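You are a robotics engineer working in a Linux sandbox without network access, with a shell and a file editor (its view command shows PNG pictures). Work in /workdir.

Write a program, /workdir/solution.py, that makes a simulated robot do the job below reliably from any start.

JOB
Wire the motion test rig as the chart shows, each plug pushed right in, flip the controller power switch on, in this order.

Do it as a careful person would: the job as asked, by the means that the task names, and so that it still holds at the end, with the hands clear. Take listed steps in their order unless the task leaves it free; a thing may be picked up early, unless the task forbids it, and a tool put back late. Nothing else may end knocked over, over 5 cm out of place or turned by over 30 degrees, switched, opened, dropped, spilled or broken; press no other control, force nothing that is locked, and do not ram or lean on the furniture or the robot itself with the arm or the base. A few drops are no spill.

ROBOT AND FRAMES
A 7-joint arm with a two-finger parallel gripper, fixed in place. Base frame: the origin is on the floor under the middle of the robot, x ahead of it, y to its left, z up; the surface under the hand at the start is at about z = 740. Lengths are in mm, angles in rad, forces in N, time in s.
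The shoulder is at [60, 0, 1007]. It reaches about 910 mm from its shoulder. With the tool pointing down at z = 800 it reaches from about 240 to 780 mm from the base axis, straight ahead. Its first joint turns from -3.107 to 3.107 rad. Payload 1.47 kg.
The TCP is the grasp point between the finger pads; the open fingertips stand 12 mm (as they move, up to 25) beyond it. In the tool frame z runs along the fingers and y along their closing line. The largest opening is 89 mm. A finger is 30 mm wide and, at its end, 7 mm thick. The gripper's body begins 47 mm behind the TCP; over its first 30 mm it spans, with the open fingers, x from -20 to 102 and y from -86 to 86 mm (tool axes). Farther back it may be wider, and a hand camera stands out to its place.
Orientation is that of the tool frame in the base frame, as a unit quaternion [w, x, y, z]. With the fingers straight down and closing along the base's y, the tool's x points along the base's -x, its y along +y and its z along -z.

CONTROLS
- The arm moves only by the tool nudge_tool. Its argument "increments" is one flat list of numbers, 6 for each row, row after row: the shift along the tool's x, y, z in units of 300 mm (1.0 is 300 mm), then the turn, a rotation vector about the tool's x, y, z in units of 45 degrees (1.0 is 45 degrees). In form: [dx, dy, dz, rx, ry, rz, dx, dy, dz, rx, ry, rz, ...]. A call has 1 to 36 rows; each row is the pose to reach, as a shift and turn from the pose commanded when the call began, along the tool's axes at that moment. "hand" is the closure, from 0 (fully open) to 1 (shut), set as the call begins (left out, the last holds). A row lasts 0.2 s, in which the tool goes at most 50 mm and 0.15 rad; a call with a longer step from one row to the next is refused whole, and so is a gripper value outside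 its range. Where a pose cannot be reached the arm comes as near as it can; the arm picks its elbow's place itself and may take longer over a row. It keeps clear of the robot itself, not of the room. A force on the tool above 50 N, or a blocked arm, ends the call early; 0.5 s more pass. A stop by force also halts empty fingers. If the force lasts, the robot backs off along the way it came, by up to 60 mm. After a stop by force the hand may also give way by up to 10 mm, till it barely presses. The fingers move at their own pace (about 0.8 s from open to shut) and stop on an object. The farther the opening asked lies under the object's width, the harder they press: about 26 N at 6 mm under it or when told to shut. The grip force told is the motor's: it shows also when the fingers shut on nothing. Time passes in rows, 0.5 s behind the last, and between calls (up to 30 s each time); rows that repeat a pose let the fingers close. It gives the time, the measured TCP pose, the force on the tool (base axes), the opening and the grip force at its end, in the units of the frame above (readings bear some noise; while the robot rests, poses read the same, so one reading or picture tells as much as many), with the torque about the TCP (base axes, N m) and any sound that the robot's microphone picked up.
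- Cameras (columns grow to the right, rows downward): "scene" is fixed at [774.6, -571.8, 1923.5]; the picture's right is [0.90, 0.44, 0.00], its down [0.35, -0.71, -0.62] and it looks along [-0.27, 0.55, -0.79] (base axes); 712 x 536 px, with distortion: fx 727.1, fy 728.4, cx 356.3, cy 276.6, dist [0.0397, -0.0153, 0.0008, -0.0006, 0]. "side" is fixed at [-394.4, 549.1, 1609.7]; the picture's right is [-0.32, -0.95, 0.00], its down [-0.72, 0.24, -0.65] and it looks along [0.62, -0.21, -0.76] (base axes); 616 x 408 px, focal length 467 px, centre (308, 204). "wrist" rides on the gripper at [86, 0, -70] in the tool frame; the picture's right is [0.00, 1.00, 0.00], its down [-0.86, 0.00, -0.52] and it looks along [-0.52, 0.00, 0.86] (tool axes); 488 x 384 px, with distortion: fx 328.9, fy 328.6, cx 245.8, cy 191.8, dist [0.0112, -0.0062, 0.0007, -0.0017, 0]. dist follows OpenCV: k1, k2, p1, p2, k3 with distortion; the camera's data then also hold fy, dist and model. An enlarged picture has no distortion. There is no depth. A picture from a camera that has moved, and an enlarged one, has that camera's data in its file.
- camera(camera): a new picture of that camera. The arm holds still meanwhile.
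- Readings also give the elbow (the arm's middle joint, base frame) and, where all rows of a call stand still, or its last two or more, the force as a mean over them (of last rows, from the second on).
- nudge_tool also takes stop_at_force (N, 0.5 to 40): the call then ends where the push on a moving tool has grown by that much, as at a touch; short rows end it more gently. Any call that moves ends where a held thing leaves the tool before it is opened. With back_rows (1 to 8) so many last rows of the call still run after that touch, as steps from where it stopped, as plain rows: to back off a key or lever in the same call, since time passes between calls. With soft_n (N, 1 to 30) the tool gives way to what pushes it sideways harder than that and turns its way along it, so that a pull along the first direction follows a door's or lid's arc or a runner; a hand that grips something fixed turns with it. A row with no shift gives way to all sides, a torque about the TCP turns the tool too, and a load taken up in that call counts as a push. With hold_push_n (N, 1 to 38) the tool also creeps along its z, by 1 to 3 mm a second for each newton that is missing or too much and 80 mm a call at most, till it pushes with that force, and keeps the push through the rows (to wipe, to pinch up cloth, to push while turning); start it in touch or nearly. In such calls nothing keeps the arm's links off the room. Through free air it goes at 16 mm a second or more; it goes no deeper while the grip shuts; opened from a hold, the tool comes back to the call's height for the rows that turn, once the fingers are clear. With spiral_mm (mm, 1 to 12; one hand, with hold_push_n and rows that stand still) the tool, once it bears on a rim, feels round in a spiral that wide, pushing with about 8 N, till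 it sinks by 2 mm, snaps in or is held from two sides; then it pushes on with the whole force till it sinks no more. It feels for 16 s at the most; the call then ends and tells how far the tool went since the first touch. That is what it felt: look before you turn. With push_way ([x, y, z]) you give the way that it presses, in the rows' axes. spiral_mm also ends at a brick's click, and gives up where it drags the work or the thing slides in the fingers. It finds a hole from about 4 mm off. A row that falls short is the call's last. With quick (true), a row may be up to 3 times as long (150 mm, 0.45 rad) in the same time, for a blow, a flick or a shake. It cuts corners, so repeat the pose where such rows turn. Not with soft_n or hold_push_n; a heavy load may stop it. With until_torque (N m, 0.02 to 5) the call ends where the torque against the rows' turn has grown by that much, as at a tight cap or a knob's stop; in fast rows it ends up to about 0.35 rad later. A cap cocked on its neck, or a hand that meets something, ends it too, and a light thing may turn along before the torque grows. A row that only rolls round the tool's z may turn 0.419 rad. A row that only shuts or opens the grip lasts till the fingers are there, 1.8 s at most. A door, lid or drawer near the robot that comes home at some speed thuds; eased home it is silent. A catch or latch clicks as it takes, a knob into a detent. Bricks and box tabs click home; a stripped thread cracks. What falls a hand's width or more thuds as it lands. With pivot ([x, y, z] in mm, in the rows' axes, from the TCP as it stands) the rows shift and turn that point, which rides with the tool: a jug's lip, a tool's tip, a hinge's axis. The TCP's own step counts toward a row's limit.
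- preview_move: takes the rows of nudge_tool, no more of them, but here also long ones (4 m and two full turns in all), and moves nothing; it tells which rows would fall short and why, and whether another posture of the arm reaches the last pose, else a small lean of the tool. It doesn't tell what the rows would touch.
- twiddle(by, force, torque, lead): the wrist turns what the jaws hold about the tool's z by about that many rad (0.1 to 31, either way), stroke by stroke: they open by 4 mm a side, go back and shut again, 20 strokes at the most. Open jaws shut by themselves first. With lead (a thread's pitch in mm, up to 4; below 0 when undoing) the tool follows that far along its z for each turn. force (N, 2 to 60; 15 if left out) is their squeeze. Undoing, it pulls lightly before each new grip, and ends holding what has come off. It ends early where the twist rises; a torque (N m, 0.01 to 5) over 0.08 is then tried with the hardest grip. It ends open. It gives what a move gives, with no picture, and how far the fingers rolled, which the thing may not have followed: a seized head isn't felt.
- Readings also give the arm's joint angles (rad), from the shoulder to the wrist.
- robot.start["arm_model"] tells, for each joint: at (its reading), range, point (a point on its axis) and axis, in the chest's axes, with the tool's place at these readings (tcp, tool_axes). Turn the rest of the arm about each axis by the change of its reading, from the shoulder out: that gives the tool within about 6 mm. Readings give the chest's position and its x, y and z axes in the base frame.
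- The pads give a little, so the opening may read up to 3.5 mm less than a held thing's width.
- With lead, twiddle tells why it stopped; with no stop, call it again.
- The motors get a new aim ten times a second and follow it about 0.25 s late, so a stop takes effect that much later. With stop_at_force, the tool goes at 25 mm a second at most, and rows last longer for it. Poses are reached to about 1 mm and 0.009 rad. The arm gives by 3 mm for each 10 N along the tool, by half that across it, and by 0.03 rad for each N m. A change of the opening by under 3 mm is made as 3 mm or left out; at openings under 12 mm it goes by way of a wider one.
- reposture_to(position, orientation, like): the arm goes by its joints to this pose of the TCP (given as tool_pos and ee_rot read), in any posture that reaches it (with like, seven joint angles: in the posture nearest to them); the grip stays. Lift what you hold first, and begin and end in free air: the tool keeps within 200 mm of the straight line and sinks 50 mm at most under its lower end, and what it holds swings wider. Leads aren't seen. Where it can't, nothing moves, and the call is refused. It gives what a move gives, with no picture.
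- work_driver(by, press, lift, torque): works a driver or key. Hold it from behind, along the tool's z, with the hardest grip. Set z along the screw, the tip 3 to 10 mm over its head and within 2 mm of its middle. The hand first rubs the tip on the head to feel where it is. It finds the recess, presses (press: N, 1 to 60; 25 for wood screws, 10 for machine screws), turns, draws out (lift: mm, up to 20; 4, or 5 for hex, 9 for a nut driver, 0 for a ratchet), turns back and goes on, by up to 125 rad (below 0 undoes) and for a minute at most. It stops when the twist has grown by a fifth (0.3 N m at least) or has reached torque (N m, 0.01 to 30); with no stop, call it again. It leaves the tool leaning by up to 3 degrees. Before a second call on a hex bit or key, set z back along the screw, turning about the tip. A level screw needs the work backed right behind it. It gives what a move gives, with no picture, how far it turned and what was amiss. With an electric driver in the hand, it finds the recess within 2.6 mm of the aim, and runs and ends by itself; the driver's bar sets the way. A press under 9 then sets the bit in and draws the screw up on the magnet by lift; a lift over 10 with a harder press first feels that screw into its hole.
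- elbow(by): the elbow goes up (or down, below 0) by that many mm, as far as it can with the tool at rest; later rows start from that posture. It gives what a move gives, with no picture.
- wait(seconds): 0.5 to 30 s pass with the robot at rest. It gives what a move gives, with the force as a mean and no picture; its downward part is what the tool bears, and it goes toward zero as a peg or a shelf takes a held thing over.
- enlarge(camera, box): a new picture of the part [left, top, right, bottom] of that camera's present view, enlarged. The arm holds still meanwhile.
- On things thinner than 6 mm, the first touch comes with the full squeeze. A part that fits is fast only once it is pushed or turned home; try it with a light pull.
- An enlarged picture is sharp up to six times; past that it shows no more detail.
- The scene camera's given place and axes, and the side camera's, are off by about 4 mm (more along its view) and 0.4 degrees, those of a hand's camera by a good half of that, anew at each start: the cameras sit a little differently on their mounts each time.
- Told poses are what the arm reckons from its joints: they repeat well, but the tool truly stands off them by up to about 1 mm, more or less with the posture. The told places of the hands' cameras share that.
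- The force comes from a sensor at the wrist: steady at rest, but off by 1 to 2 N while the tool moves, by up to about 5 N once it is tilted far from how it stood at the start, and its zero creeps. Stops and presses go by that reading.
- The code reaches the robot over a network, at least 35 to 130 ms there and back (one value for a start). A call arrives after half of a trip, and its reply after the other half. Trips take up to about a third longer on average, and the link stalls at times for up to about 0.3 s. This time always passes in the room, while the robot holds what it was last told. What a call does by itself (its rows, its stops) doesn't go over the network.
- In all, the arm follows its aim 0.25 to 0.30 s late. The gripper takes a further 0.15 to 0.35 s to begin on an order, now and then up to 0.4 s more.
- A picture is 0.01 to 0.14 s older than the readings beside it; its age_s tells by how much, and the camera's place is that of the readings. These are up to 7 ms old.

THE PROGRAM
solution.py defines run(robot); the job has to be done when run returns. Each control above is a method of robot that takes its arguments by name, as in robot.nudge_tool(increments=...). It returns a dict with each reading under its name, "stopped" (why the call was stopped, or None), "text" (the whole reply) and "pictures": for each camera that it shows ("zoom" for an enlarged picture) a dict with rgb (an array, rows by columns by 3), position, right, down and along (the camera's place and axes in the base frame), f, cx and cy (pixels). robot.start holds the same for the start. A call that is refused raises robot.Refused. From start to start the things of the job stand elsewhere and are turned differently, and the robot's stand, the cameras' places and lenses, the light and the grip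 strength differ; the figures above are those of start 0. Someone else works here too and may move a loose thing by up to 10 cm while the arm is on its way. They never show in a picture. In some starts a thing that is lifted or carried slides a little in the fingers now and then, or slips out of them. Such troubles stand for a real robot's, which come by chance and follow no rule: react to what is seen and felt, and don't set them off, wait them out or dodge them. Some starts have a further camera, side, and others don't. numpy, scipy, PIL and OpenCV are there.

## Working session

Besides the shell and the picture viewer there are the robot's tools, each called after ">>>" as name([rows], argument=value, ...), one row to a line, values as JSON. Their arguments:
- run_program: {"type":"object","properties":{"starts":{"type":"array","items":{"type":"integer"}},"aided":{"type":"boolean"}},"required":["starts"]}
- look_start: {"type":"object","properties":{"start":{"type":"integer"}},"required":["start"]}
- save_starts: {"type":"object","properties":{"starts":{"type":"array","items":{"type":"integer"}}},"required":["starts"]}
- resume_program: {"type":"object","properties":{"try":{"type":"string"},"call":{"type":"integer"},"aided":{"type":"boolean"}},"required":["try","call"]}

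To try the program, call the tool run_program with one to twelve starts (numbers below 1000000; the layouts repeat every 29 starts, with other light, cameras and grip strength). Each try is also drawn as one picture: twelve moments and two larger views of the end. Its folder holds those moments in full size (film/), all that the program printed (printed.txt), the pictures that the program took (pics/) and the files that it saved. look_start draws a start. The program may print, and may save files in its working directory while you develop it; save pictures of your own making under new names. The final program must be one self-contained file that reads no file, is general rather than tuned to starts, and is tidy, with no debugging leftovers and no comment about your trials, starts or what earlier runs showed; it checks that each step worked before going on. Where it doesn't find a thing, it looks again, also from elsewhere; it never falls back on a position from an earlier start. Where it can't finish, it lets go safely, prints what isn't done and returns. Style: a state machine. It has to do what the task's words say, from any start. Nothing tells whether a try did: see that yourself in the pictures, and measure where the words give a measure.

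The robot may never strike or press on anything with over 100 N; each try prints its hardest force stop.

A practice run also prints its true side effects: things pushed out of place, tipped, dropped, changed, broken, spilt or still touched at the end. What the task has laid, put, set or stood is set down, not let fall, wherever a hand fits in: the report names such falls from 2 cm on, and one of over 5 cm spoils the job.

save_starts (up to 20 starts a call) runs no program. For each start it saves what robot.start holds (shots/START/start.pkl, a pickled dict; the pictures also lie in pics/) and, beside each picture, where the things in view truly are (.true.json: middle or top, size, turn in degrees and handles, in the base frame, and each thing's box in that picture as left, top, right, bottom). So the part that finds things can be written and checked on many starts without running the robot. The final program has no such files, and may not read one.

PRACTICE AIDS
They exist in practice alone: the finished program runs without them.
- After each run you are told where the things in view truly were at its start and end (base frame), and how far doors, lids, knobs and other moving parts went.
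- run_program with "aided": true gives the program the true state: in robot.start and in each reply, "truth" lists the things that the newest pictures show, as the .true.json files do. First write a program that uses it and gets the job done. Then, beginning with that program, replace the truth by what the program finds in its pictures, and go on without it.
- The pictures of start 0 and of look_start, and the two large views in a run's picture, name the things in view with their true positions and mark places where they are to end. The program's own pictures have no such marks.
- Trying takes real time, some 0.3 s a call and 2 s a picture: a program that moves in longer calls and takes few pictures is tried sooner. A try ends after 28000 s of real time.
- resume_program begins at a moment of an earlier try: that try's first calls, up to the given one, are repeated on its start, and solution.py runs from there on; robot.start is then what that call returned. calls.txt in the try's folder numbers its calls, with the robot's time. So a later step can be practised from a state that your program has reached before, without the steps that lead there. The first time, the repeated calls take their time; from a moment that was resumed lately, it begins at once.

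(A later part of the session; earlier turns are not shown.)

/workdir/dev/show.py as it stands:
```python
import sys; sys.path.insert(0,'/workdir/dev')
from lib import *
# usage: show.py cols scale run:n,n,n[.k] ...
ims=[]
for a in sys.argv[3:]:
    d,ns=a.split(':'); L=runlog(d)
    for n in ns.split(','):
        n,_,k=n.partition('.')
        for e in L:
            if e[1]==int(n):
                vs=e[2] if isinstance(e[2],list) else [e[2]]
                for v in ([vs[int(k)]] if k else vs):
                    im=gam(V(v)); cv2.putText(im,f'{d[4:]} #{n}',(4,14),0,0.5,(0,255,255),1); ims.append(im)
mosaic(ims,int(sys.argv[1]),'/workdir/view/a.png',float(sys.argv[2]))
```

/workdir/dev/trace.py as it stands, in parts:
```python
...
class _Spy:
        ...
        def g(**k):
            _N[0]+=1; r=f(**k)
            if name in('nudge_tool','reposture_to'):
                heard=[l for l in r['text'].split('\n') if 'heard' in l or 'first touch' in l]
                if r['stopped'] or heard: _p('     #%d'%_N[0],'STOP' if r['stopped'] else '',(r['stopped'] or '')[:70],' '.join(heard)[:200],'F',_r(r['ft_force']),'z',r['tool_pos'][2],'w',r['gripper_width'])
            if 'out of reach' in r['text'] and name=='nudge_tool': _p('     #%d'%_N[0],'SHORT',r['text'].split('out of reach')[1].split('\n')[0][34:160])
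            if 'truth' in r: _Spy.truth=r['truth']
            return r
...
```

```bash
cd /workdir; grep -n "def plan_tug" -A48 old/src4/70_plan.py; grep -n "def tug" -A32 old/src4/80_job.py; cat dev/ortho.py; cat dev/lib.py
```

```text
152:def plan_tug(kin, table, plug, socket):
153-    """Where to pinch the plug's cord and where to draw it to, or None."""
154-    best, best_cost = None, np.inf
155-    for spot in table.trace(plug)[:36:2]:
156-        grasp, span = Grasp(spot, 0.0, 0.0, 18, -PAD_HALF, 0.8), np.linalg.norm(spot.face - plug.middle)
157-        if (table.cords_at(spot, (-18, 18), (-1, 19), plug.colour) > 8
158-                or table.cords_at(spot, (-16, 16), (9, 17)) > 32 or not fits(kin, table, grasp)):
159-            continue
160-        for heading, length in itertools.product(np.arange(0, 6.28, np.pi / 8), (50, 85, 120, 160)):
161-            goal = spot.face + length * level(heading)
162-            trail = plug.middle - goal
163-            if np.linalg.norm(trail) < span + 30 or not -250 < table.rig.local(goal)[1] < -90:
164-                continue
165-            after = Plug(plug.colour, goal + (span + 20) * unit(trail), np.arctan2(trail[1], trail[0]), 1.0)
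166-            cost = (awkwardness(kin, table, after, plug) + 0.3 * (length + span)
167-                    + 0.2 * np.linalg.norm(after.face - table.rig.sockets[socket])
168-                    + 10 * overstretch(table, socket, goal, CORD_SPAN - span))
169-            if cost < best_cost and kin.posture(goal + 35 * UP, grasp.axes) is not None:
170-                best, best_cost = (grasp, goal), cost
171-    return best
172-
173-
174-def free_spot(kin, table, plug, hold, socket):
175-    """Where on the table the held plug can be laid down and taken again easily."""
176-    rig, best, best_cost = table.rig, plug, np.inf
177-    u = rig.local(plug.face)[0]
178-    for du, v in itertools.product(range(-120, 121, 20), range(-220, -90, 15)):
179-        spot = Plug(plug.colour, rig.world([u + du, v, LYING_Z]), plug.heading, 1.0)
180-        cost = (awkwardness(kin, table, spot, plug) + 0.5 * np.linalg.norm(spot.face - plug.face)
181-                + 0.2 * np.linalg.norm(spot.face - rig.sockets[socket])
182-                + 10 * overstretch(table, socket, spot.face, CORD_SPAN - 30))
183-        if cost < best_cost:
184-            pose = hold.pose(spot.face, spot.heading)
185-            if table.clearance(*pose, 26, plug) > 1 and kin.posture(*pose) is not None:
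186-                best, best_cost = spot, cost
187-    return best
188-
189-
190-def other_end(socket):
191-    return next(name for name, _ in CHART[SOCKET_COLOUR[socket]] if name != socket)
192-
193-
194-def pairings(table):
195-    """Loose plugs with the sockets they should go to: a lead's left end to its
196-    left socket, so that the cord does not cross itself.  A plug that was not
197-    seen is looked for where its cord ends."""
198-    rig, pairs = table.rig, []
199-    for colour in CHART:
200-        sockets, plugs = table.open_sockets(colour), table.plugs_of(colour)
320:    def tug(self):
321-        """Draw a plug that cannot be taken out into the open by its cord."""
322-        arm, plan = self.arm, plan_tug(self.kin, self.table, self.plug, self.socket)
323-        if plan is None:
324-            return self.failed()
325-        grasp, goal = plan
326-        if not (self.hover(grasp.target) and self.centre_on_cord(grasp) and self.descend(grasp)):
327-            self.withdraw()
328-            return self.failed()
329-        arm.set_opening(0)
330-        floor, pull = arm.position[2], goal - grasp.target.face
331-        if arm.opening > 1.5:
332-            path = [arm.position + 3 * UP + 10 * unit(pull), arm.position + 15 * UP + 40 * unit(pull),
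333-                    arm.position + 15 * UP + pull]
334-            arm.follow([(point, arm.axes) for point in path], step=10, stop_at_force=6)
335-            arm.move(at_height(arm.position, floor + 4), step=4, stop_at_force=3.5)
336-        arm.set_opening(grasp.opening)
337-        self.withdraw()
338-        self.failures[self.socket] += 0.3
339-        return self.survey
340-
341-    def centre_on_cord(self, grasp):
342-        """Shift a grasp sideways onto its cord as a close look shows it; False if it is gone."""
343-        spot = grasp.target
344-        near = Table([self.arm.look_closely(spot.face, 2.5)], self.rig, self.filled)
345-        x, y, _ = spot.local(near.cords[spot.colour]).T
346-        across = y[(abs(x) < PAD_HALF) & (abs(y) < 14)]
347-        if len(across) < 15:
348-            return False
349-        spot.face = spot.face + level(spot.heading + np.pi / 2) * (across.min() + across.max()) / 2
350-        return True
351-
352-    # ------------------------------------------------------------- the end
import sys; sys.path.insert(0,'/workdir/dev')
from lib import *
# ortho.py cols k run:n,n  -> top views of surveys (u from 620 to -420)
def ortho(e,k,u0=620,u1=-420):
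    rig=rig_of(e[3]); u,v=np.meshgrid(np.arange(u0,u1,-1/k),np.arange(70,-290,-1/k)); P=rig.world(np.stack([u,v,np.full_like(u,745)],-1))
    im=np.zeros(u.shape+(3,),np.uint8); best=np.full(u.shape,1e9)
    for d in e[2]:
        w=V(d); hid=S.hidden_in(w,rig,S.BLOCKS[:0]).astype(np.float32); ok=w.shows(P,1)&(w.sample(hid,P)<.1)
        c=np.linalg.norm(P-w.origin,axis=-1)+1e4*~ok; m=(c<best)&w.shows(P,1); im[m]=w.sample(gam(w),P)[m]; best=np.where(m,c,best)
    cv2.putText(im,f'#{e[1]}',(4,14),0,0.5,(0,255,255),1); return im
if __name__=='__main__':
    ims=[]; lim=[int(x) for x in os.environ.get('U','620,-420').split(',')]
    for a in sys.argv[3:]:
        d,ns=a.split(':'); L=runlog(d)
        ims+=[ortho(e,float(sys.argv[2]),*lim) for n in ns.split(',') for e in L if e[0]=='table' and e[1]==int(n)]
    mosaic(ims,int(sys.argv[1]),'/workdir/view/a.png',1.0)
import glob,pickle,sys,os
sys.path.insert(0,'/workdir/dev')
from mos import mosaic
import cv2,numpy as np
def load_src():
    g={'__name__':'sol'}
    import types
    m=types.ModuleType('sol'); sys.modules['sol']=m
    for f in sorted(glob.glob('/workdir/src/*.py')): exec(compile(open(f).read(),f,'exec'),m.__dict__)
    return m
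S=load_src()
def V(d):
    v=S.View.__new__(S.View); v.brown=S.TABLE_BROWN; v.__dict__.update(d); return v
def data(f):
    D=pickle.load(open(f,'rb')); return {k:(V(v) if isinstance(v,dict) and 'rgb' in v else v) for k,v in D.items()}
def bgr(v): return np.ascontiguousarray(v.rgb[:,:,::-1])
def truth_rig(T):
    sw=[t for t in T if 'switch' in t['name']][0]; ax=S.unit(sw['axis']); return S.Rig(S.at_height(sw['pivot'],0),np.arctan2(ax[1],ax[0])-np.pi/2)
def mounted(f):
    D=data(f); m=S.fit_mount([D[k] for k in D if k[:2] in('sv','pl')])
    for v in D.values():
        if isinstance(v,S.View): R=v.tool[1]; v.origin=v.origin+R@m[:3]; v.axes=v.axes@S.Rotation.from_rotvec(R@m[3:]).as_matrix().T
    return D
def poly(im,px,col,closed=True): cv2.polylines(im,[(np.array(px)*16).astype(np.int32)],closed,col,1,cv2.LINE_AA,4)
def dots(im,px,col):
    for p in px: cv2.circle(im,tuple((p*16).astype(int)),10,col,-1,cv2.LINE_AA,4)
COL={'red':(60,60,255),'green':(60,200,60),'blue':(255,120,40),'white':(255,255,255),'yellow':(0,220,240)}
def draw_table(T,k=1.3):
    im=np.full((int(460*k),int(1250*k),3),50,np.uint8); rig=T.rig
    px=lambda P:(np.array([680,110])-np.asarray(P)[...,:2])*k
    for b in T.blocks: poly(im,px([(b[0],b[2]),(b[1],b[2]),(b[1],b[3]),(b[0],b[3])]),(150,150,150))
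    for c,P in T.cords.items():
        for p in px(rig.local(P)).astype(int): cv2.circle(im,tuple(p),1,tuple(int(.7*x) for x in COL[c]),-1)
    for p in T.plugs:
        poly(im,px(rig.local(p.face+np.array([(0,8,0),(14,0,0),(0,-8,0),(-24,-8,0),(-24,8,0)])@S.turn(S.UP,p.heading).T)),COL[p.colour])
        for s in T.trace(p): dots(im,px(rig.local([s.face])),(255,0,255))
    return im
def runlog(d):
    return pickle.load(open(glob.glob(f'/workdir/runs/{d}/data.pkl')[0],'rb'))
def gam(v): return (255*(bgr(v)/255.)**0.75).astype(np.uint8)
def rig_of(d): return S.Rig(d['origin'],d['heading'],d['sockets'])
```

```bash
cd /workdir; grep -E "table #|#[0-9]+ [0-9]+s (let_go|lift|carry|slide)|STOP" runs/047_start176/log.txt | sed -n 1,200p | cut -c1-170 | awk 'NR<24 || NR>62' | head -70
```

```text
     table #21 b(50,-38,-96|1.29) b(414,4,83|1.28) g(453,-181,81|1.09) g(91,-224,-95|1.09) r(23,-97,-73|1.31) r(370,-203,105|1.27) w(-224,-52,-86|1.26) w(139,-84,94|1.25)
     table #24 b(52,-39,-96|1.30) r(23,-98,-73|1.29) w(137,-84,94|1.22)
#31 53s lift 14.8
#32 56s carry 
     #40 STOP stopped in row 6: the force on the tool changed by as much as was aske  F [1.8, -0.3, 0.0] z 802.1 w 14.4
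     table #56 b(228,-68,78|1.26) g(454,-184,82|1.12) g(91,-227,-96|1.09) r(371,-207,105|1.29) r(24,-99,-68|1.26) w(140,-88,94|1.23) w(-223,-55,-86|1.22) y(-375,-172,-110
     table #59 b(227,-68,77|1.27)
#67 121s lift 14.0
#68 123s carry 
     #76 STOP stopped in row 5: the force on the tool changed by as much as was aske  F [1.2, 1.4, -1.3] z 798.6 w 14.0
     table #89 g(454,-184,82|1.10) g(94,-227,-97|1.10) r(371,-206,106|1.27) r(25,-99,-72|1.24) w(-222,-54,-87|1.26) w(138,-85,94|1.21) y(-375,-171,-110|1.29) y(-37,-48,61
     table #91 r(25,-101,-72|1.23)
#99 182s lift 14.8
#100 184s carry 
     #102 STOP stopped in row 13: the force on the tool changed by as much as was ask  F [4.2, -0.5, -0.5] z 812.6 w 15.2
#102 191s let_go 
     #103 STOP stopped in row 11: the force on the tool changed by as much as was ask  F [2.7, -0.4, 1.4] z 782.6 w 15.2
     table #115 g(454,-183,81|1.09) g(94,-227,-96|1.07) r(117,-80,-18|1.35) r(409,-212,105|1.26) w(-222,-54,-86|1.20) w(141,-86,95|0.82) y(-375,-171,-110|1.28) y(-37,-48,
#115 213s aim ('white', 'controller STOP', 0.82)
     table #117 r(112,-81,-9|1.34) w(139,-84,94|0.87)
#125 233s lift 14.0
     table #141 g(94,-227,-96|1.10) g(454,-184,82|1.07) r(119,-74,-22|1.31) r(409,-213,105|1.25) w(-146,-53,-82|1.23) w(219,-114,96|1.22) y(-375,-171,-110|1.28) y(-27,-58
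#141 262s aim ('white', 'controller STOP', 1.22)
     table #409 r(55,-79,-14|1.17)
     table #412 r(54,-82,-14|1.17)
#412 770s slide ([1.5, 0.2, -0.7], 88.4)
     table #429 r(52,-79,-17|0.88)
     table #432 
#432 810s slide ([1.5, 0.2, -0.7], 88.8)
     #438 STOP stopped in row 11: the force on the tool changed by as much as was ask  F [1.0, 0.2, 0.0] z 784.2 w 0.0
     table #452 
     table #455 r(55,-77,-20|0.99)
     table #458 
#458 857s slide ([1.5, 0.2, -0.7], 88.8)
     #462 STOP stopped in row 13: the force on the tool changed by as much as was ask  F [0.5, -0.5, 1.6] z 769.1 w 0.0
     #464 STOP stopped in row 13: the force on the tool changed by as much as was ask  F [5.4, 1.2, 0.5] z 771.3 w 0.0
     #466 STOP stopped in row 12: the force on the tool changed by as much as was ask  F [5.3, 1.2, -2.2] z 840.6 w 0.0
     table #478 r(63,-52,-20|0.81)
     table #481 r(62,-56,-17|1.14)
#481 906s slide ([1.3, 0.3, -0.6], 88.4)
     #488 STOP stopped in row 13: the force on the tool changed by as much as was ask  F [1.3, 0.0, 0.3] z 768.4 w 0.0
     #492 STOP stopped in row 21: the force on the tool changed by as much as was ask  F [2.6, 1.7, -2.9] z 882.5 w 0.0
     table #506 r(75,-54,-23|0.75)
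     table #509 r(73,-58,-19|0.82)
#509 964s slide ([1.2, 0.3, -0.4], 88.8)
     table #528 r(75,-54,-21|0.66)
     table #531 r(73,-58,-20|0.82)
#531 1005s slide ([1.4, 0.3, -0.6], 88.8)
     #536 STOP stopped in row 13: the force on the tool changed by as much as was ask  F [0.7, -0.4, 1.1] z 768.0 w 0.0
     #540 STOP stopped in row 16: the force on the tool changed by as much as was ask  F [3.0, 0.0, -2.0] z 858.0 w 0.0
     table #554 r(77,-61,-176|0.67)
     table #556 r(78,-61,178|0.95)
     #561 STOP stopped in row 6: the force on the tool changed by as much as was aske  F [1.3, 0.2, 1.3] z 784.4 w 21.6
#564 1080s slide ([0.6, 0.3, 0.3], 21.2)
     #570 STOP stopped in row 13: the force on the tool changed by as much as was ask  F [1.3, 0.1, 0.7] z 768.2 w 0.0
     table #584 
     table #587 r(69,-57,-35|0.73)
     table #590 
#590 1137s slide ([1.3, 0.3, -0.5], 88.8)
     #597 STOP stopped in row 12: the force on the tool changed by as much as was ask  F [1.1, -0.1, 1.5] z 769.0 w 0.0
     table #612 
     table #615 
#615 1185s slide ([1.6, 0.4, -0.8], 88.8)
     #621 STOP stopped in row 13: the force on the tool changed by as much as was ask  F [0.5, 0.5, 0.7] z 767.7 w 0.0
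     table #635 
     table #638 r(71,-56,-31|0.80)
     table #641 
#641 1235s slide ([1.4, 0.3, -0.6], 88.8)
     #647 STOP stopped in row 13: the force on the tool changed by as much as was ask  F [1.3, 0.2, 0.4] z 768.3 w 0.0
     table #661 r(74,-69,175|0.64)
```

```bash
cd /workdir/dev; U=560,-300 python3 ortho.py 2 0.9 047_start176:21,89,115,141,409,478,554,775
```

```text
(no output)
```

View /workdir/view/a.png

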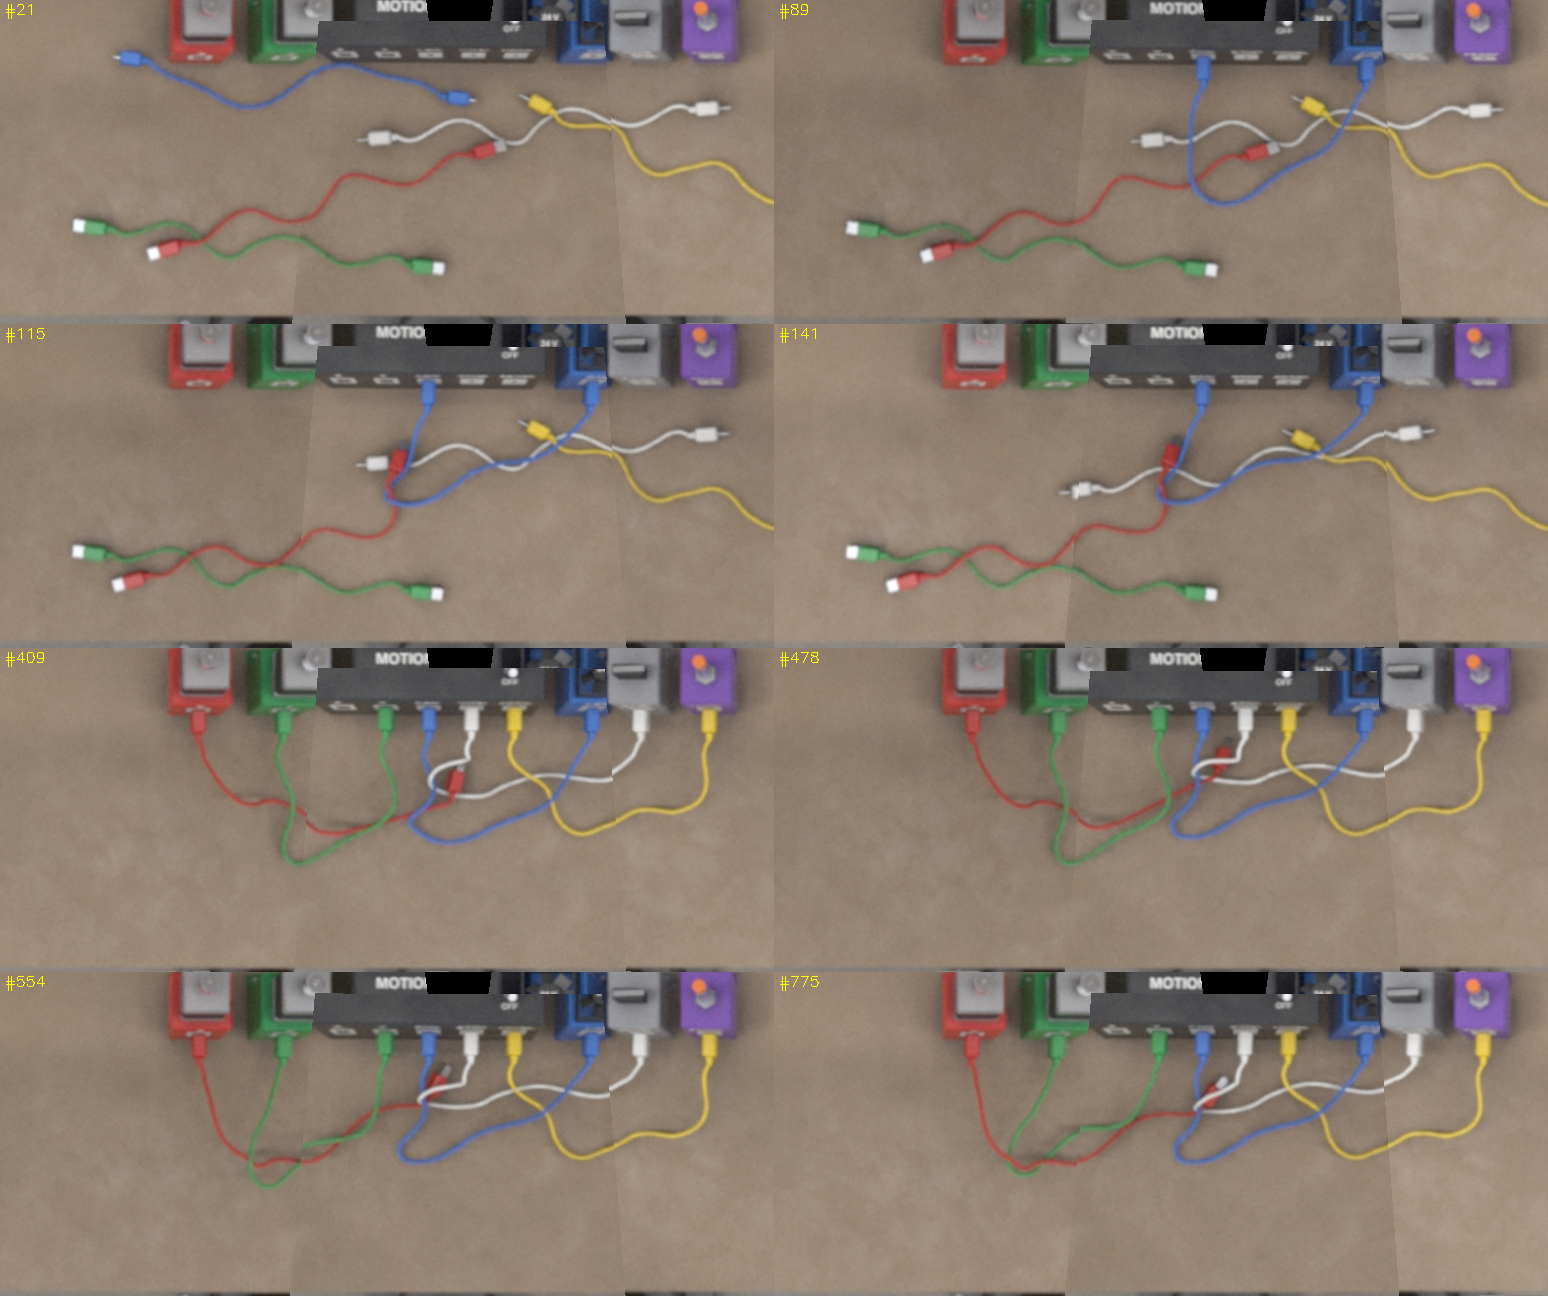

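```bash
cd /workdir; ls runs | cut -c1-3 | sort | uniq -c | tr '\n' ' '; cat > dev/slidestat.py <<'E'
import re,glob,sys,numpy as np
for f in sorted(glob.glob('/workdir/runs/0*/log.txt')):
    L=open(f).read().split('\n'); col=None
    for i,l in enumerate(L):
        m=re.search(r"aim \('(\w)",l)
        if m: col=m[1]
        if ('slideplan' in l or 'tugplan' in l) and 'None' not in l:
            nums=[float(x) for x in re.findall(r'-?\d+\.\d+',l)]
            kind='tug' if 'tugplan' in l else 'plug' if "'plug'" in l else 'cord'
            nxt=next((j for j in range(i,len(L)) if 'table #' in L[j]),None)
            if nxt is None or len(nums)<4: continue
            P=[(float(a),float(b)) for a,b in re.findall(col+r'\((-?\d+),(-?\d+),',L[nxt])]
            d=min((np.hypot(a-nums[0],b-nums[1]) for a,b in P),default=-1)
            st=[x for x in L[i:nxt] if 'STOP' in x]
            print(f[14:-8],kind,[int(x) for x in nums],'moved',int(d),'stops',len(st),[x.split('z ')[-1].split()[0] for x in st])
E
python3 dev/slidestat.py | grep -v "047_start176\|047_start178" | cut -c1-130 | tail -120
```

```text
      1 003       1 004       1 005       1 006       1 008       5 009       2 010       1 011       6 012       1 013       1 014       1 015       1 016       1 017       1 018       1 019       1 020       1 021       4 022      12 023       1 024       1 025       1 026       1 027      12 028       1 029       1 030       1 031       1 032       1 033       1 034       1 035      12 036       1 040       1 046      12 047       1 048 019_start31 tug [-73, -55, -184, -101] moved -1 stops 0 []
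019_start31 tug [-78, -69, -78, -229] moved -1 stops 0 []
020_start31 cord [-81, -39, -127, -147, -19, -46] moved 134 stops 1 ['768.2']
022_start58 cord [213, -109, 159, -113, -71, -71] moved 26 stops 1 ['768.7']
022_start58 plug [189, -123, 189, -123, 11, 28] moved 6 stops 2 ['778.5', '778.7']
022_start58 cord [191, -119, 143, -143, -71, -71] moved 17 stops 2 ['768.1', '768.1']
022_start58 cord [173, -126, 144, -157, -53, -53] moved 4 stops 1 ['769.2']
022_start58 cord [171, -125, 142, -157, -53, -53] moved 3 stops 1 ['769.2']
022_start58 cord [172, -124, 144, -156, -53, -53] moved 2 stops 1 ['769.0']
022_start58 cord [173, -126, 144, -157, -53, -53] moved 2 stops 1 ['769.0']
022_start58 cord [173, -126, 144, -157, -53, -53] moved 33 stops 1 ['769.1']
022_start58 cord [148, -151, 121, -183, -53, -53] moved 6 stops 1 ['768.3']
022_start58 cord [146, -147, 121, -180, -53, -53] moved 2 stops 1 ['768.5']
022_start58 cord [147, -150, 118, -183, -53, -53] moved 3 stops 1 ['768.2']
022_start60 plug [128, -76, 147, -80, 69, -29] moved 18 stops 2 ['778.0', '778.0']
022_start60 cord [-40, -82, -65, -116, -100, 0] moved 2 stops 0 []
022_start60 cord [-232, -100, -153, -117, 35, -35] moved 138 stops 1 ['768.0']
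022_start60 cord [-101, -144, -144, -127, -53, -53] moved 88 stops 1 ['767.8']
022_start61 plug [-159, -102, -163, -104, 0, -100] moved 11 stops 1 ['778.3']
022_start61 cord [-152, -92, -143, -138, 35, -35] moved 20 stops 1 ['768.8']
022_start61 cord [-132, -99, -126, -153, 92, -92] moved 30 stops 1 ['768.5']
022_start66 cord [67, -169, 14, -154, -53, 53] moved 5 stops 2 ['768.4', '768.0']
022_start66 plug [220, -105, 222, -101, 46, -19] moved 33 stops 2 ['778.7', '778.5']
022_start66 plug [243, -80, 243, -80, 35, -35] moved 5 stops 2 ['778.4', '778.3']
023_start100 plug [165, -80, 164, -85, -19, -46] moved 17 stops 0 []
023_start100 cord [-39, -227, 3, -219, 46, 19] moved 42 stops 1 ['768.3']
023_start100 cord [-59, -52, 34, -112, 120, -50] moved 2 stops 0 []
023_start100 cord [-59, -52, 49, -93, 120, -50] moved 63 stops 1 ['768.1']
023_start100 cord [0, -74, 43, -130, 120, -50] moved -1 stops 1 ['768.0']
023_start100 cord [-2, -73, 65, -147, 92, -38] moved -1 stops 1 ['768.0']
023_start100 cord [-9, -61, 32, -132, 120, -50] moved 32 stops 2 ['768.2', '767.8']
023_start100 plug [-2, -87, 6, -97, 92, -38] moved -1 stops 1 ['782.2']
023_start100 cord [1, -61, 92, -151, 130, 0] moved 19 stops 2 ['768.1', '768.1']
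023_start100 plug [3, -80, 1, -76, 92, -38] moved -1 stops 1 ['782.5']
023_start100 cord [5, -79, 50, -152, 120, -50] moved 8 stops 1 ['768.3']
023_start100 plug [7, -89, 19, -81, 0, -100] moved 6 stops 1 ['781.6']
023_start100 cord [2, -92, 28, -155, 130, 0] moved 5 stops 2 ['768.1', '768.0']
023_start100 cord [13, -97, 68, -171, 130, 0] moved 7 stops 2 ['768.3', '767.7']
023_start100 plug [14, -92, 27, -91, 92, -38] moved 4 stops 1 ['778.4']
023_start100 cord [17, -87, 113, -152, 130, 0] moved 5 stops 2 ['767.9', '768.1']
023_start91 plug [242, -162, 242, -162, -120, -50] moved 19 stops 2 ['777.6', '776.1']
023_start91 plug [289, -158, 290, -162, -29, -69] moved 3 stops 1 ['781.2']
023_start91 plug [191, -163, 187, -160, 0, 50] moved 2 stops 2 ['778.3', '778.4']
023_start91 plug [199, -130, 195, -127, -130, 0] moved 3 stops 0 []
023_start91 plug [80, -193, 80, -193, 11, -28] moved 11 stops 2 ['778.8', '777.8']
023_start91 plug [80, -206, 80, -206, -100, 0] moved 7 stops 1 ['782.7']
023_start91 plug [85, -202, 85, -202, 30, 0] moved 10 stops 2 ['779.4', '777.6']
023_start91 plug [93, -198, 97, -195, -21, -21] moved 6 stops 1 ['783.1']
023_start91 plug [95, -195, 100, -193, 11, -28] moved 3 stops 2 ['777.7', '778.1']
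023_start91 cord [95, -200, 118, -236, 21, -21] moved 24 stops 1 ['767.9']
023_start93 plug [55, -128, 70, -136, 50, 0] moved 8 stops 1 ['781.8']
023_start93 cord [47, -130, 86, -149, 69, -29] moved 67 stops 1 ['768.5']
023_start97 plug [109, -159, 111, -155, -46, 19] moved 7 stops 2 ['778.3', '778.4']
028_start105 plug [234, -100, 234, -100, -92, -38] moved 5 stops 2 ['778.5', '778.0']
028_start106 plug [271, -142, 271, -142, 0, 30] moved 43 stops 0 []
028_start106 plug [256, -36, 257, -48, -35, -35] moved 22 stops 1 ['805.7']
028_start106 plug [258, -36, 259, -48, 19, -46] moved 18 stops 1 ['804.8']
028_start106 plug [259, -35, 261, -46, -35, -35] moved 45 stops 0 []
028_start108 plug [-330, -140, -314, -134, 35, 35] moved 13 stops 2 ['777.9', '777.9']
028_start113 plug [233, -162, 244, -166, -120, -50] moved 10 stops 2 ['778.2', '777.9']
028_start120 plug [447, -180, 458, -183, -71, 71] moved 7 stops 2 ['778.9', '778.9']
028_start120 plug [117, -85, 121, -89, 50, 0] moved 2 stops 2 ['778.8', '778.8']
028_start120 plug [118, -84, 122, -86, 0, -130] moved 27 stops 3 ['779.1', '778.2', '904.5']
028_start120 cord [98, -110, 111, -169, 75, 0] moved 9 stops 2 ['768.9', '768.6']
028_start120 cord [90, -103, 123, -187, 69, 29] moved 12 stops 1 ['768.7']
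028_start120 plug [99, -115, 106, -133, 38, -92] moved 1 stops 1 ['780.0']
028_start126 cord [-56, -17, -63, -64, -29, -69] moved 74 stops 1 ['768.4']
028_start129 cord [-6, -88, 82, -143, 120, -50] moved 4 stops 0 []
036_start132 plug [38, -138, 38, -133, -35, 35] moved 12 stops 2 ['778.5', '778.3']
036_start141 plug [105, -66, 93, -69, -35, -35] moved 31 stops 1 ['777.9']
036_start143 cord [34, -67, -83, -155, -120, 50] moved 99 stops 1 ['768.1']
036_start143 plug [-76, -112, -76, -112, 28, 11] moved 8 stops 2 ['778.5', '778.2']
036_start145 plug [212, -109, 211, -104, -53, -53] moved 7 stops 2 ['778.3', '776.1']
036_start149 plug [392, -188, 392, -188, 35, -35] moved 7 stops 2 ['778.6', '778.7']
036_start149 cord [1, -299, 8, -277, 0, 100] moved -1 stops 2 ['768.5', '768.3']
036_start149 cord [4, -299, 10, -255, 0, 100] moved -1 stops 2 ['768.5', '768.4']
036_start149 cord [4, -298, 17, -231, 0, 100] moved -1 stops 2 ['768.5', '768.3']
036_start149 cord [3, -297, 29, -213, 0, 100] moved -1 stops 2 ['768.3', '768.2']
036_start149 cord [3, -298, 42, -194, 50, 120] moved -1 stops 2 ['768.7', '768.3']
036_start149 cord [6, -299, 18, -231, 120, 50] moved -1 stops 2 ['768.3', '768.3']
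036_start149 plug [2, -323, 2, -323, 0, 100] moved -1 stops 0 []
036_start149 cord [2, -323, 20, -279, 0, 130] moved -1 stops 2 ['768.3', '768.3']
036_start149 cord [0, -323, 19, -257, 0, 130] moved -1 stops 2 ['768.6', '768.1']
036_start149 cord [4, -325, 31, -213, 50, 120] moved -1 stops 2 ['768.4', '768.1']
036_start149 cord [3, -324, 23, -233, 0, 130] moved -1 stops 2 ['768.3', '768.1']
036_start149 cord [-2, -331, 19, -265, 120, 50] moved -1 stops 2 ['768.4', '768.3']
036_start149 cord [16, -295, 54, -191, 50, 120] moved -1 stops 2 ['768.4', '768.2']
036_start149 cord [5, -325, 22, -281, 0, 130] moved -1 stops 2 ['768.5', '768.0']
036_start149 cord [12, -325, 21, -254, 0, 130] moved -1 stops 2 ['768.7', '768.2']
036_start149 cord [14, -301, 27, -234, 120, 50] moved -1 stops 2 ['768.5', '768.3']
036_start149 cord [9, -325, 24, -234, 0, 130] moved -1 stops 2 ['768.4', '768.1']
036_start149 cord [15, -299, 22, -255, 120, 50] moved -1 stops 2 ['768.5', '768.2']
036_start149 cord [6, -325, 34, -213, 50, 120] moved -1 stops 2 ['768.4', '768.4']
036_start149 cord [12, -326, 46, -192, 50, 120] moved -1 stops 2 ['768.5', '768.2']
036_start149 cord [16, -302, 49, -198, -92, 92] moved -1 stops 2 ['768.3', '768.3']
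036_start149 plug [1, -324, 1, -324, 0, 100] moved -1 stops 0 []
036_start153 plug [240, -84, 240, -89, -46, 19] moved 21 stops 2 ['778.1', '778.1']
036_start158 cord [64, -17, 106, -58, 50, -120] moved 133 stops 1 ['768.4']
036_start158 plug [110, -145, 110, -145, 30, 0] moved 4 stops 2 ['778.6', '778.5']
047_start1002 plug [-331, -259, -331, -259, 0, 50] moved 38 stops 1 ['778.4']
047_start1002 cord [237, -163, 222, -144, -46, -19] moved 114 stops 1 ['768.4']
047_start1002 plug [66, -208, 66, -208, -19, 46] moved 17 stops 2 ['778.4', '778.5']
047_start147 plug [140, -85, 153, -87, 46, -19] moved 7 stops 1 ['778.0']
047_start147 cord [-20, -78, -62, -125, -92, -92] moved 68 stops 1 ['767.7']
047_start147 plug [-72, -127, -78, -137, -53, -53] moved 4 stops 2 ['777.9', '778.1']
047_start147 plug [46, -118, 47, -123, 50, 0] moved 27 stops 1 ['778.3']
047_start174 cord [210, -108, 168, -117, -69, -29] moved 52 stops 1 ['769.9']
047_start185 plug [-166, -69, -177, -58, 0, -100] moved 1 stops 0 []
047_start185 cord [-166, -68, -130, -93, 50, 0] moved 2 stops 0 []
047_start185 plug [-167, -68, -179, -75, 50, 0] moved 2 stops 0 []
047_start185 cord [-167, -68, -134, -95, 50, -120] moved 3 stops 0 []
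047_start185 plug [-169, -66, -180, -55, 0, -100] moved 22 stops 2 ['776.6', '776.5']
047_start185 plug [-170, -89, -182, -86, 38, -92] moved 3 stops 0 []
047_start185 plug [-172, -88, -182, -81, 38, -92] moved 3 stops 0 []
047_start185 cord [-174, -87, -104, -143, 46, -19] moved 2 stops 0 []
047_start187 plug [196, -87, 197, -92, 19, -46] moved 6 stops 1 ['778.4']
047_start187 plug [2, -100, 12, -106, 130, 0] moved 33 stops 4 ['778.2', '779.5', '828.6', '867.6']
047_start187 plug [35, -87, 45, -78, -38, -92] moved 11 stops 1 ['784.8']
047_start187 plug [42, -192, 42, -192, 28, -12] moved 27 stops 1 ['778.2']
047_start207 plug [234, -167, 234, -167, -92, -38] moved 25 stops 1 ['777.5']
```

```bash
cd /workdir; for d in runs/036_* runs/047_* runs/028_*; do d=${d#runs/}; if grep -q "let_go" runs/$d/log.txt && [ $d != 047_start176 ]; then dev/sum.sh $d | cut -c1-330 | grep -E "^==|let_go|finish" ; fi; done | sed 's/^\(#[0-9]* \).*| /\1.. /' | head -90
```

```text
== 036_start158
#23 .. FAN g(o24,l6,c1.5) w14.8 #199:let_go
#211 FAN g(o24,l6,c1.5) w14.1 #222:let_go
#522 992s finish
== 047_start147
#24 .. X w14.8 #101:let_go
#589 1091s finish
== 047_start207
#219 .. Y motor g(p0.12,o24,l6,c1.7) w14.8 #291:let_go
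#421 769s finish
== 028_start106
#400 Y motor w15.6 13.2F[-0.6,3.0] #420:let_go
#652 1134s finish
== 028_start120
#439 X(0.93) g(o21,s11,l6,c2.8) w14.7 #450:let_go
#463 X g(o24,l6,c2.6) w14.4 #474:let_go
#582 1019s finish
```

```bash
cd /workdir/dev; grep -n "table #\|push\|held" ../runs/047_start185/log.txt | head -12 | cut -c1-220; sed -n '/^#25 /,/^#59 /p' ../runs/047_start185/log.txt | cut -c1-200;  python3 show.py 3 1.0 047_start185:28,40,377,418,436,488
```

```text
4:     table #25 b(9,-29,-87|1.32) b(373,-45,93|1.28) g(469,-132,87|1.25) g(108,-145,-93|1.24) r(401,-210,99|1.28) r(44,-152,-79|1.27) w(66,-98,94|1.17) w(-295,-77,-86|1.13) y(-37,-83,79|1.37) y(-395,-136,-99|1.34)
7:     table #27 b(13,-26,-86|1.25) w(69,-96,93|1.12) y(-43,-81,-80|0.88)
12:     held #38 [19.8, 0.0, 30.9] d [1.4, 1.8, 5.0] roll 0.06 pitch 0.22 d 0.006 q 0.51 w 14.3
15:     #44 STOP stopped in row 5: the held thing left the tool; the commanded pose is   F [0.3, -0.2, -0.2] z 810.9 w 0.0
16:     push 38 soft from 11.1 False face-socket [-0.8, 4.8, 2.5] F [-0.2, 0.3, -0.2] w 0.0 tilt [-0.0, -0.002, -0.004]
17:     push 2 soft from -4.8 False face-socket [-0.4, 8.9, 2.6] F [-0.5, -4.1, 1.6] w 0.0 tilt [0.004, -0.002, -0.002]
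21:     table #59 b(210,-91,71|1.32) g(107,-146,-91|1.25) g(470,-132,88|1.23) r(45,-152,-81|1.28) r(401,-210,98|1.28) w(-295,-77,-88|1.24) w(67,-99,91|1.12) y(-37,-83,79|1.37) y(-395,-136,-96|1.29)
24:     table #61 b(209,-88,71|1.21)
29:     held #71 [19.6, -0.0, 20.4] d [1.9, -0.4, 2.4] roll -0.02 pitch 0.0 d 0.008 q 0.73 w 13.9
33:     push 38 soft from 7.8 True face-socket [-0.9, 4.5, -4.7] F [-3.0, -36.2, 4.7] w 13.9 tilt [0.09, -0.016, -0.002]
34:     push 2 soft from -4.5 False face-socket [-0.7, 4.3, -4.7] F [-0.3, -3.5, -2.6] w 13.9 tilt [0.064, -0.006, -0.002]
37:     table #90 g(106,-147,-92|1.25) g(470,-135,87|1.22) r(41,-170,-94|1.29) r(401,-213,99|1.29) w(-295,-79,-87|1.20) w(67,-100,92|1.05) y(-39,-82,85|1.33) y(-395,-138,-97|1.32)
#25 38s choose 
#25 38s aim ('blue', 'fan', 1.32)
     table #27 b(13,-26,-86|1.25) w(69,-96,93|1.12) y(-43,-81,-80|0.88)
#27 43s grip {'p': 0.22, 'r': 0.28, 'o': 26, 's': 5, 'l': np.float64(1.52), 'c': 1.6}
#34 57s lift 14.3
#35 60s carry 
#37 68s check_hold ([-0.3, 0.1, 0.3], 14.3)
     held #38 [19.8, 0.0, 30.9] d [1.4, 1.8, 5.0] roll 0.06 pitch 0.22 d 0.006 q 0.51 w 14.3
#38 68s insert 
     #43 STOP stopped in row 6: the force on the tool changed by as much as was aske  F [-0.6, -0.4, -0.5] z 808.5 w 14.3
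     #44 STOP stopped in row 5: the held thing left the tool; the commanded pose is   F [0.3, -0.2, -0.2] z 810.9 w 0.0
     push 38 soft from 11.1 False face-socket [-0.8, 4.8, 2.5] F [-0.2, 0.3, -0.2] w 0.0 tilt [-0.0, -0.002, -0.004]
     push 2 soft from -4.8 False face-socket [-0.4, 8.9, 2.6] F [-0.5, -4.1, 1.6] w 0.0 tilt [0.004, -0.002, -0.002]
#45 80s back_off 
#46 82s release 
#49 88s survey 
     table #59 b(210,-91,71|1.32) g(107,-146,-91|1.25) g(470,-132,88|1.23) r(45,-152,-81|1.28) r(401,-210,98|1.28) w(-295,-77,-88|1.24) w(67,-99,91|1.12) y(-37,-83,79|1.37) y(-395,-136,-96|1.29)
#59 102s choose 
```

View /workdir/view/a.png

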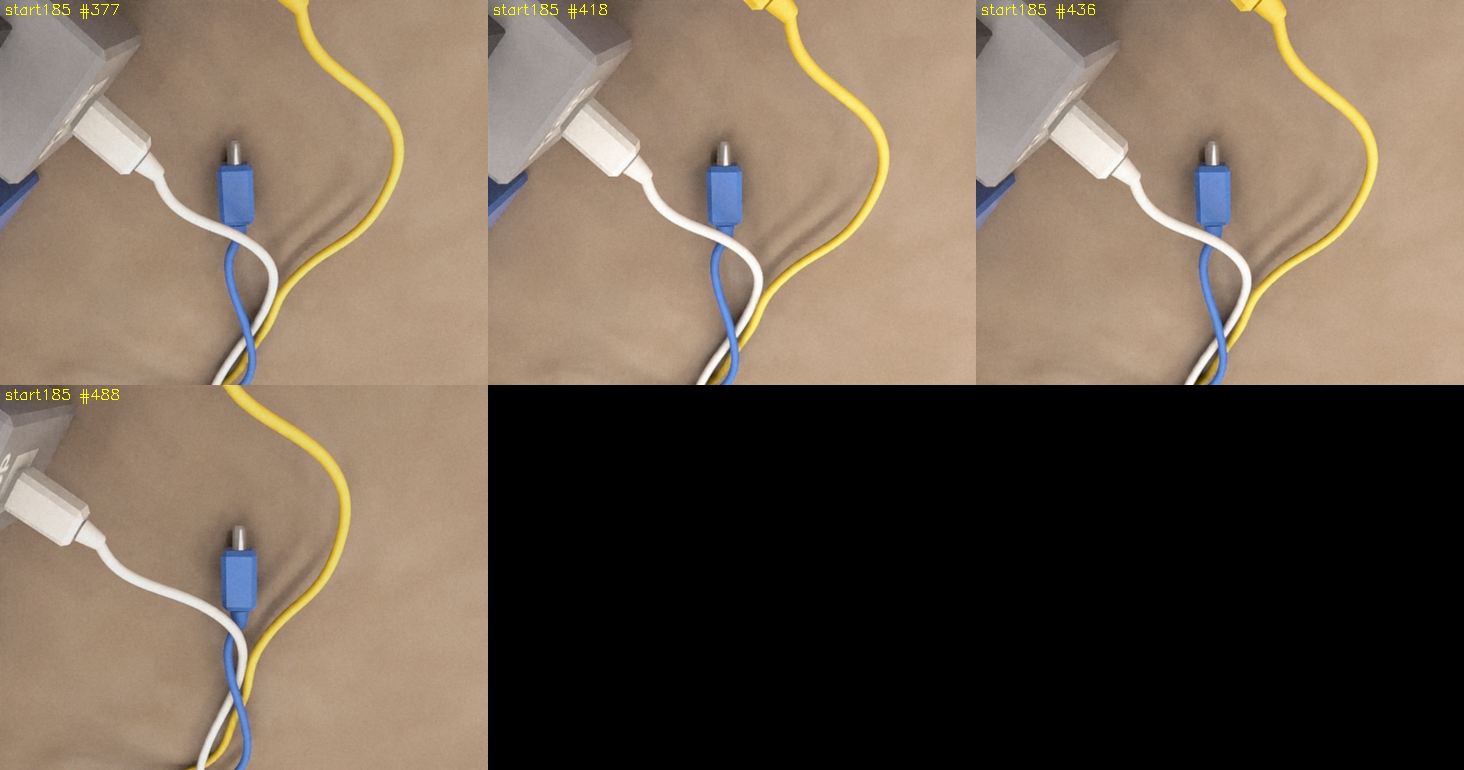

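```bash
cd /workdir; cat > dev/depth.py <<'E'
import re,glob,numpy as np
rows=[]
for f in sorted(glob.glob('/workdir/runs/0[234][3678]_*/log.txt')):
    L=open(f).read().split('\n'); g=None; first=False
    for i,l in enumerate(L):
        if ' grip {' in l: g=eval(l.split('grip ')[1]); first=True
        m=re.search(r"held #(\d+) \[(.*?)\] d \[(.*?)\] roll \S+ pitch (\S+) d (\S+) q (\S+)",l)
        if m and first:
            first=False
            F=np.array(eval(m[2]))+eval(m[3]); p=float(m[4])+float(m[5]); q=float(m[6])
            nxt=[x for x in L[i+1:i+8] if 'push 38' in x]
            res=None if not nxt else ('True' in nxt[0])
            rows.append((25.3+7-(F[2]-12*np.sin(p)),eval(m[3])[2],g['l'],g['r'],g['p'],q,res,f[14:-8],m[1],nxt[0].split(' w ')[1].split()[0] if nxt else ''))
rows.sort()
for r in rows[:28]: print([round(float(x),2) if isinstance(x,float) else x for x in r])
print(len(rows))
import collections
D=collections.defaultdict(list)
for r in rows:
    if r[2]==1.8 and r[4]==0: D[r[7]].append(r[1])
print({k[4:]:round(float(np.median(v)),1) for k,v in D.items()})
E
python3 dev/depth.py
```

```text
[-0.91, 5.0, 1.52, 0.28, 0.22, 0.51, False, '047_start185', '38', '0.0']
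[1.71, -0.6, 1.6, -0.2, 0.34, 0.74, False, '047_start178', '242', '15.2']
[2.36, 2.5, 1.8, -0.0, 0.34, 0.8, True, '023_start99', '355', '15.3']
[3.12, 1.6, 6.0, -0.0, 0.12, 0.78, True, '047_start207', '316', '14.8']
[3.58, 1.0, 6.0, -0.0, 0.12, 0.68, False, '023_start91', '286', '15.2']
[4.41, 1.0, 1.7, -0.1, 0.22, 0.72, True, '028_start109', '63', '14.1']
[4.55, 2.1, 1.8, 0.0, 0.22, 0.7, True, '028_start113', '170', '14.1']
[4.68, 0.9, 1.6, -0.2, 0.12, 0.66, True, '023_start101', '97', '14.4']
[4.69, -0.0, 6.0, -0.0, 0.12, 0.77, True, '023_start88', '320', '14.7']
[4.93, 5.0, 1.8, -0.0, 0.12, 0.63, False, '028_start129', '233', '14.0']
[5.01, 0.0, 6.0, -0.0, 0.12, 0.76, True, '023_start94', '189', '15.2']
[5.17, -0.7, 1.52, -0.28, 0.12, 0.72, False, '023_start92', '190', '0.0']
[5.3, 1.9, 6.0, 0.0, 0.0, 0.68, None, '028_start110', '545', '']
[5.48, 4.8, 1.8, -0.0, 0.12, 0.6, False, '028_start129', '269', '14.0']
[5.78, 1.2, 1.8, -0.0, 0.22, 0.61, True, '047_start198', '139', '13.9']
[5.84, 0.9, 6.0, 0.0, 0.0, 0.66, False, '028_start110', '509', '14.9']
[5.94, 2.1, 6.0, -0.0, 0.0, 0.77, True, '047_start185', '306', '13.9']
[5.95, 1.0, 1.7, 0.1, 0.12, 0.77, True, '028_start106', '534', '15.2']
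[6.09, 0.8, 1.6, 0.2, 0.12, 0.71, True, '047_start176', '35', '14.0']
[6.1, 1.0, 1.8, -0.0, 0.22, 0.62, True, '023_start100', '128', '14.0']
[6.13, 1.0, 1.8, -0.0, 0.22, 0.61, True, '036_start140', '134', '14.1']
[6.29, 1.1, 6.0, -0.0, 0.0, 0.74, True, '036_start153', '225', '14.0']
[6.29, 0.8, 1.7, -0.1, 0.12, 0.77, True, '028_start113', '68', '15.6']
[6.29, 1.2, 6.0, 0.0, 0.0, 0.78, True, '023_start91', '159', '15.2']
[6.31, 1.0, 1.8, -0.0, 0.22, 0.6, True, '028_start104', '166', '14.0']
[6.38, 0.8, 6.0, -0.0, 0.0, 0.69, True, '028_start115', '106', '13.9']
[6.41, 1.2, 6.0, -0.0, 0.0, 0.72, True, '028_start104', '199', '14.0']
[6.42, 0.3, 1.6, -0.2, 0.12, 0.78, False, '047_start179', '204', '15.7']
499
{'start110': 0.4, 'start120': 0.5, 'start185': 1.9, 'start207': 1.4, 'start107': 0.2, 'start105': 1.5, 'start99': 1.4, 'start115': 1.1, 'start106': 1.0, 'start174': 0.5, 'start126': 0.8, 'start108': 0.9, 'start197': 0.6, 'start92': 0.6, 'start179': 0.3, 'start91': 0.6, 'start88': 0.7, 'start168': 0.8, 'start98': 1.1, 'start101': 0.8, 'start198': 0.5, 'start100': 0.5, 'start113': 1.0, 'start143': 0.5, 'start102': 0.8, 'start141': 1.1, 'start149': 0.4, 'start104': 0.7, 'start145': 0.6, 'start132': 0.0, 'start153': 0.7, 'start187': 0.5, 'start158': 0.4, 'start109': 0.5, 'start147': 0.9, 'start176': 0.2, 'start140': 0.4, 'start193': 0.3, 'start94': 0.3, 'start164': 0.5, 'start97': 0.2, 'start1002': 0.1, 'start178': 0.0, 'start93': 0.4, 'start148': 0.2, 'start129': 0.2, 'start96': -0.2}
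```

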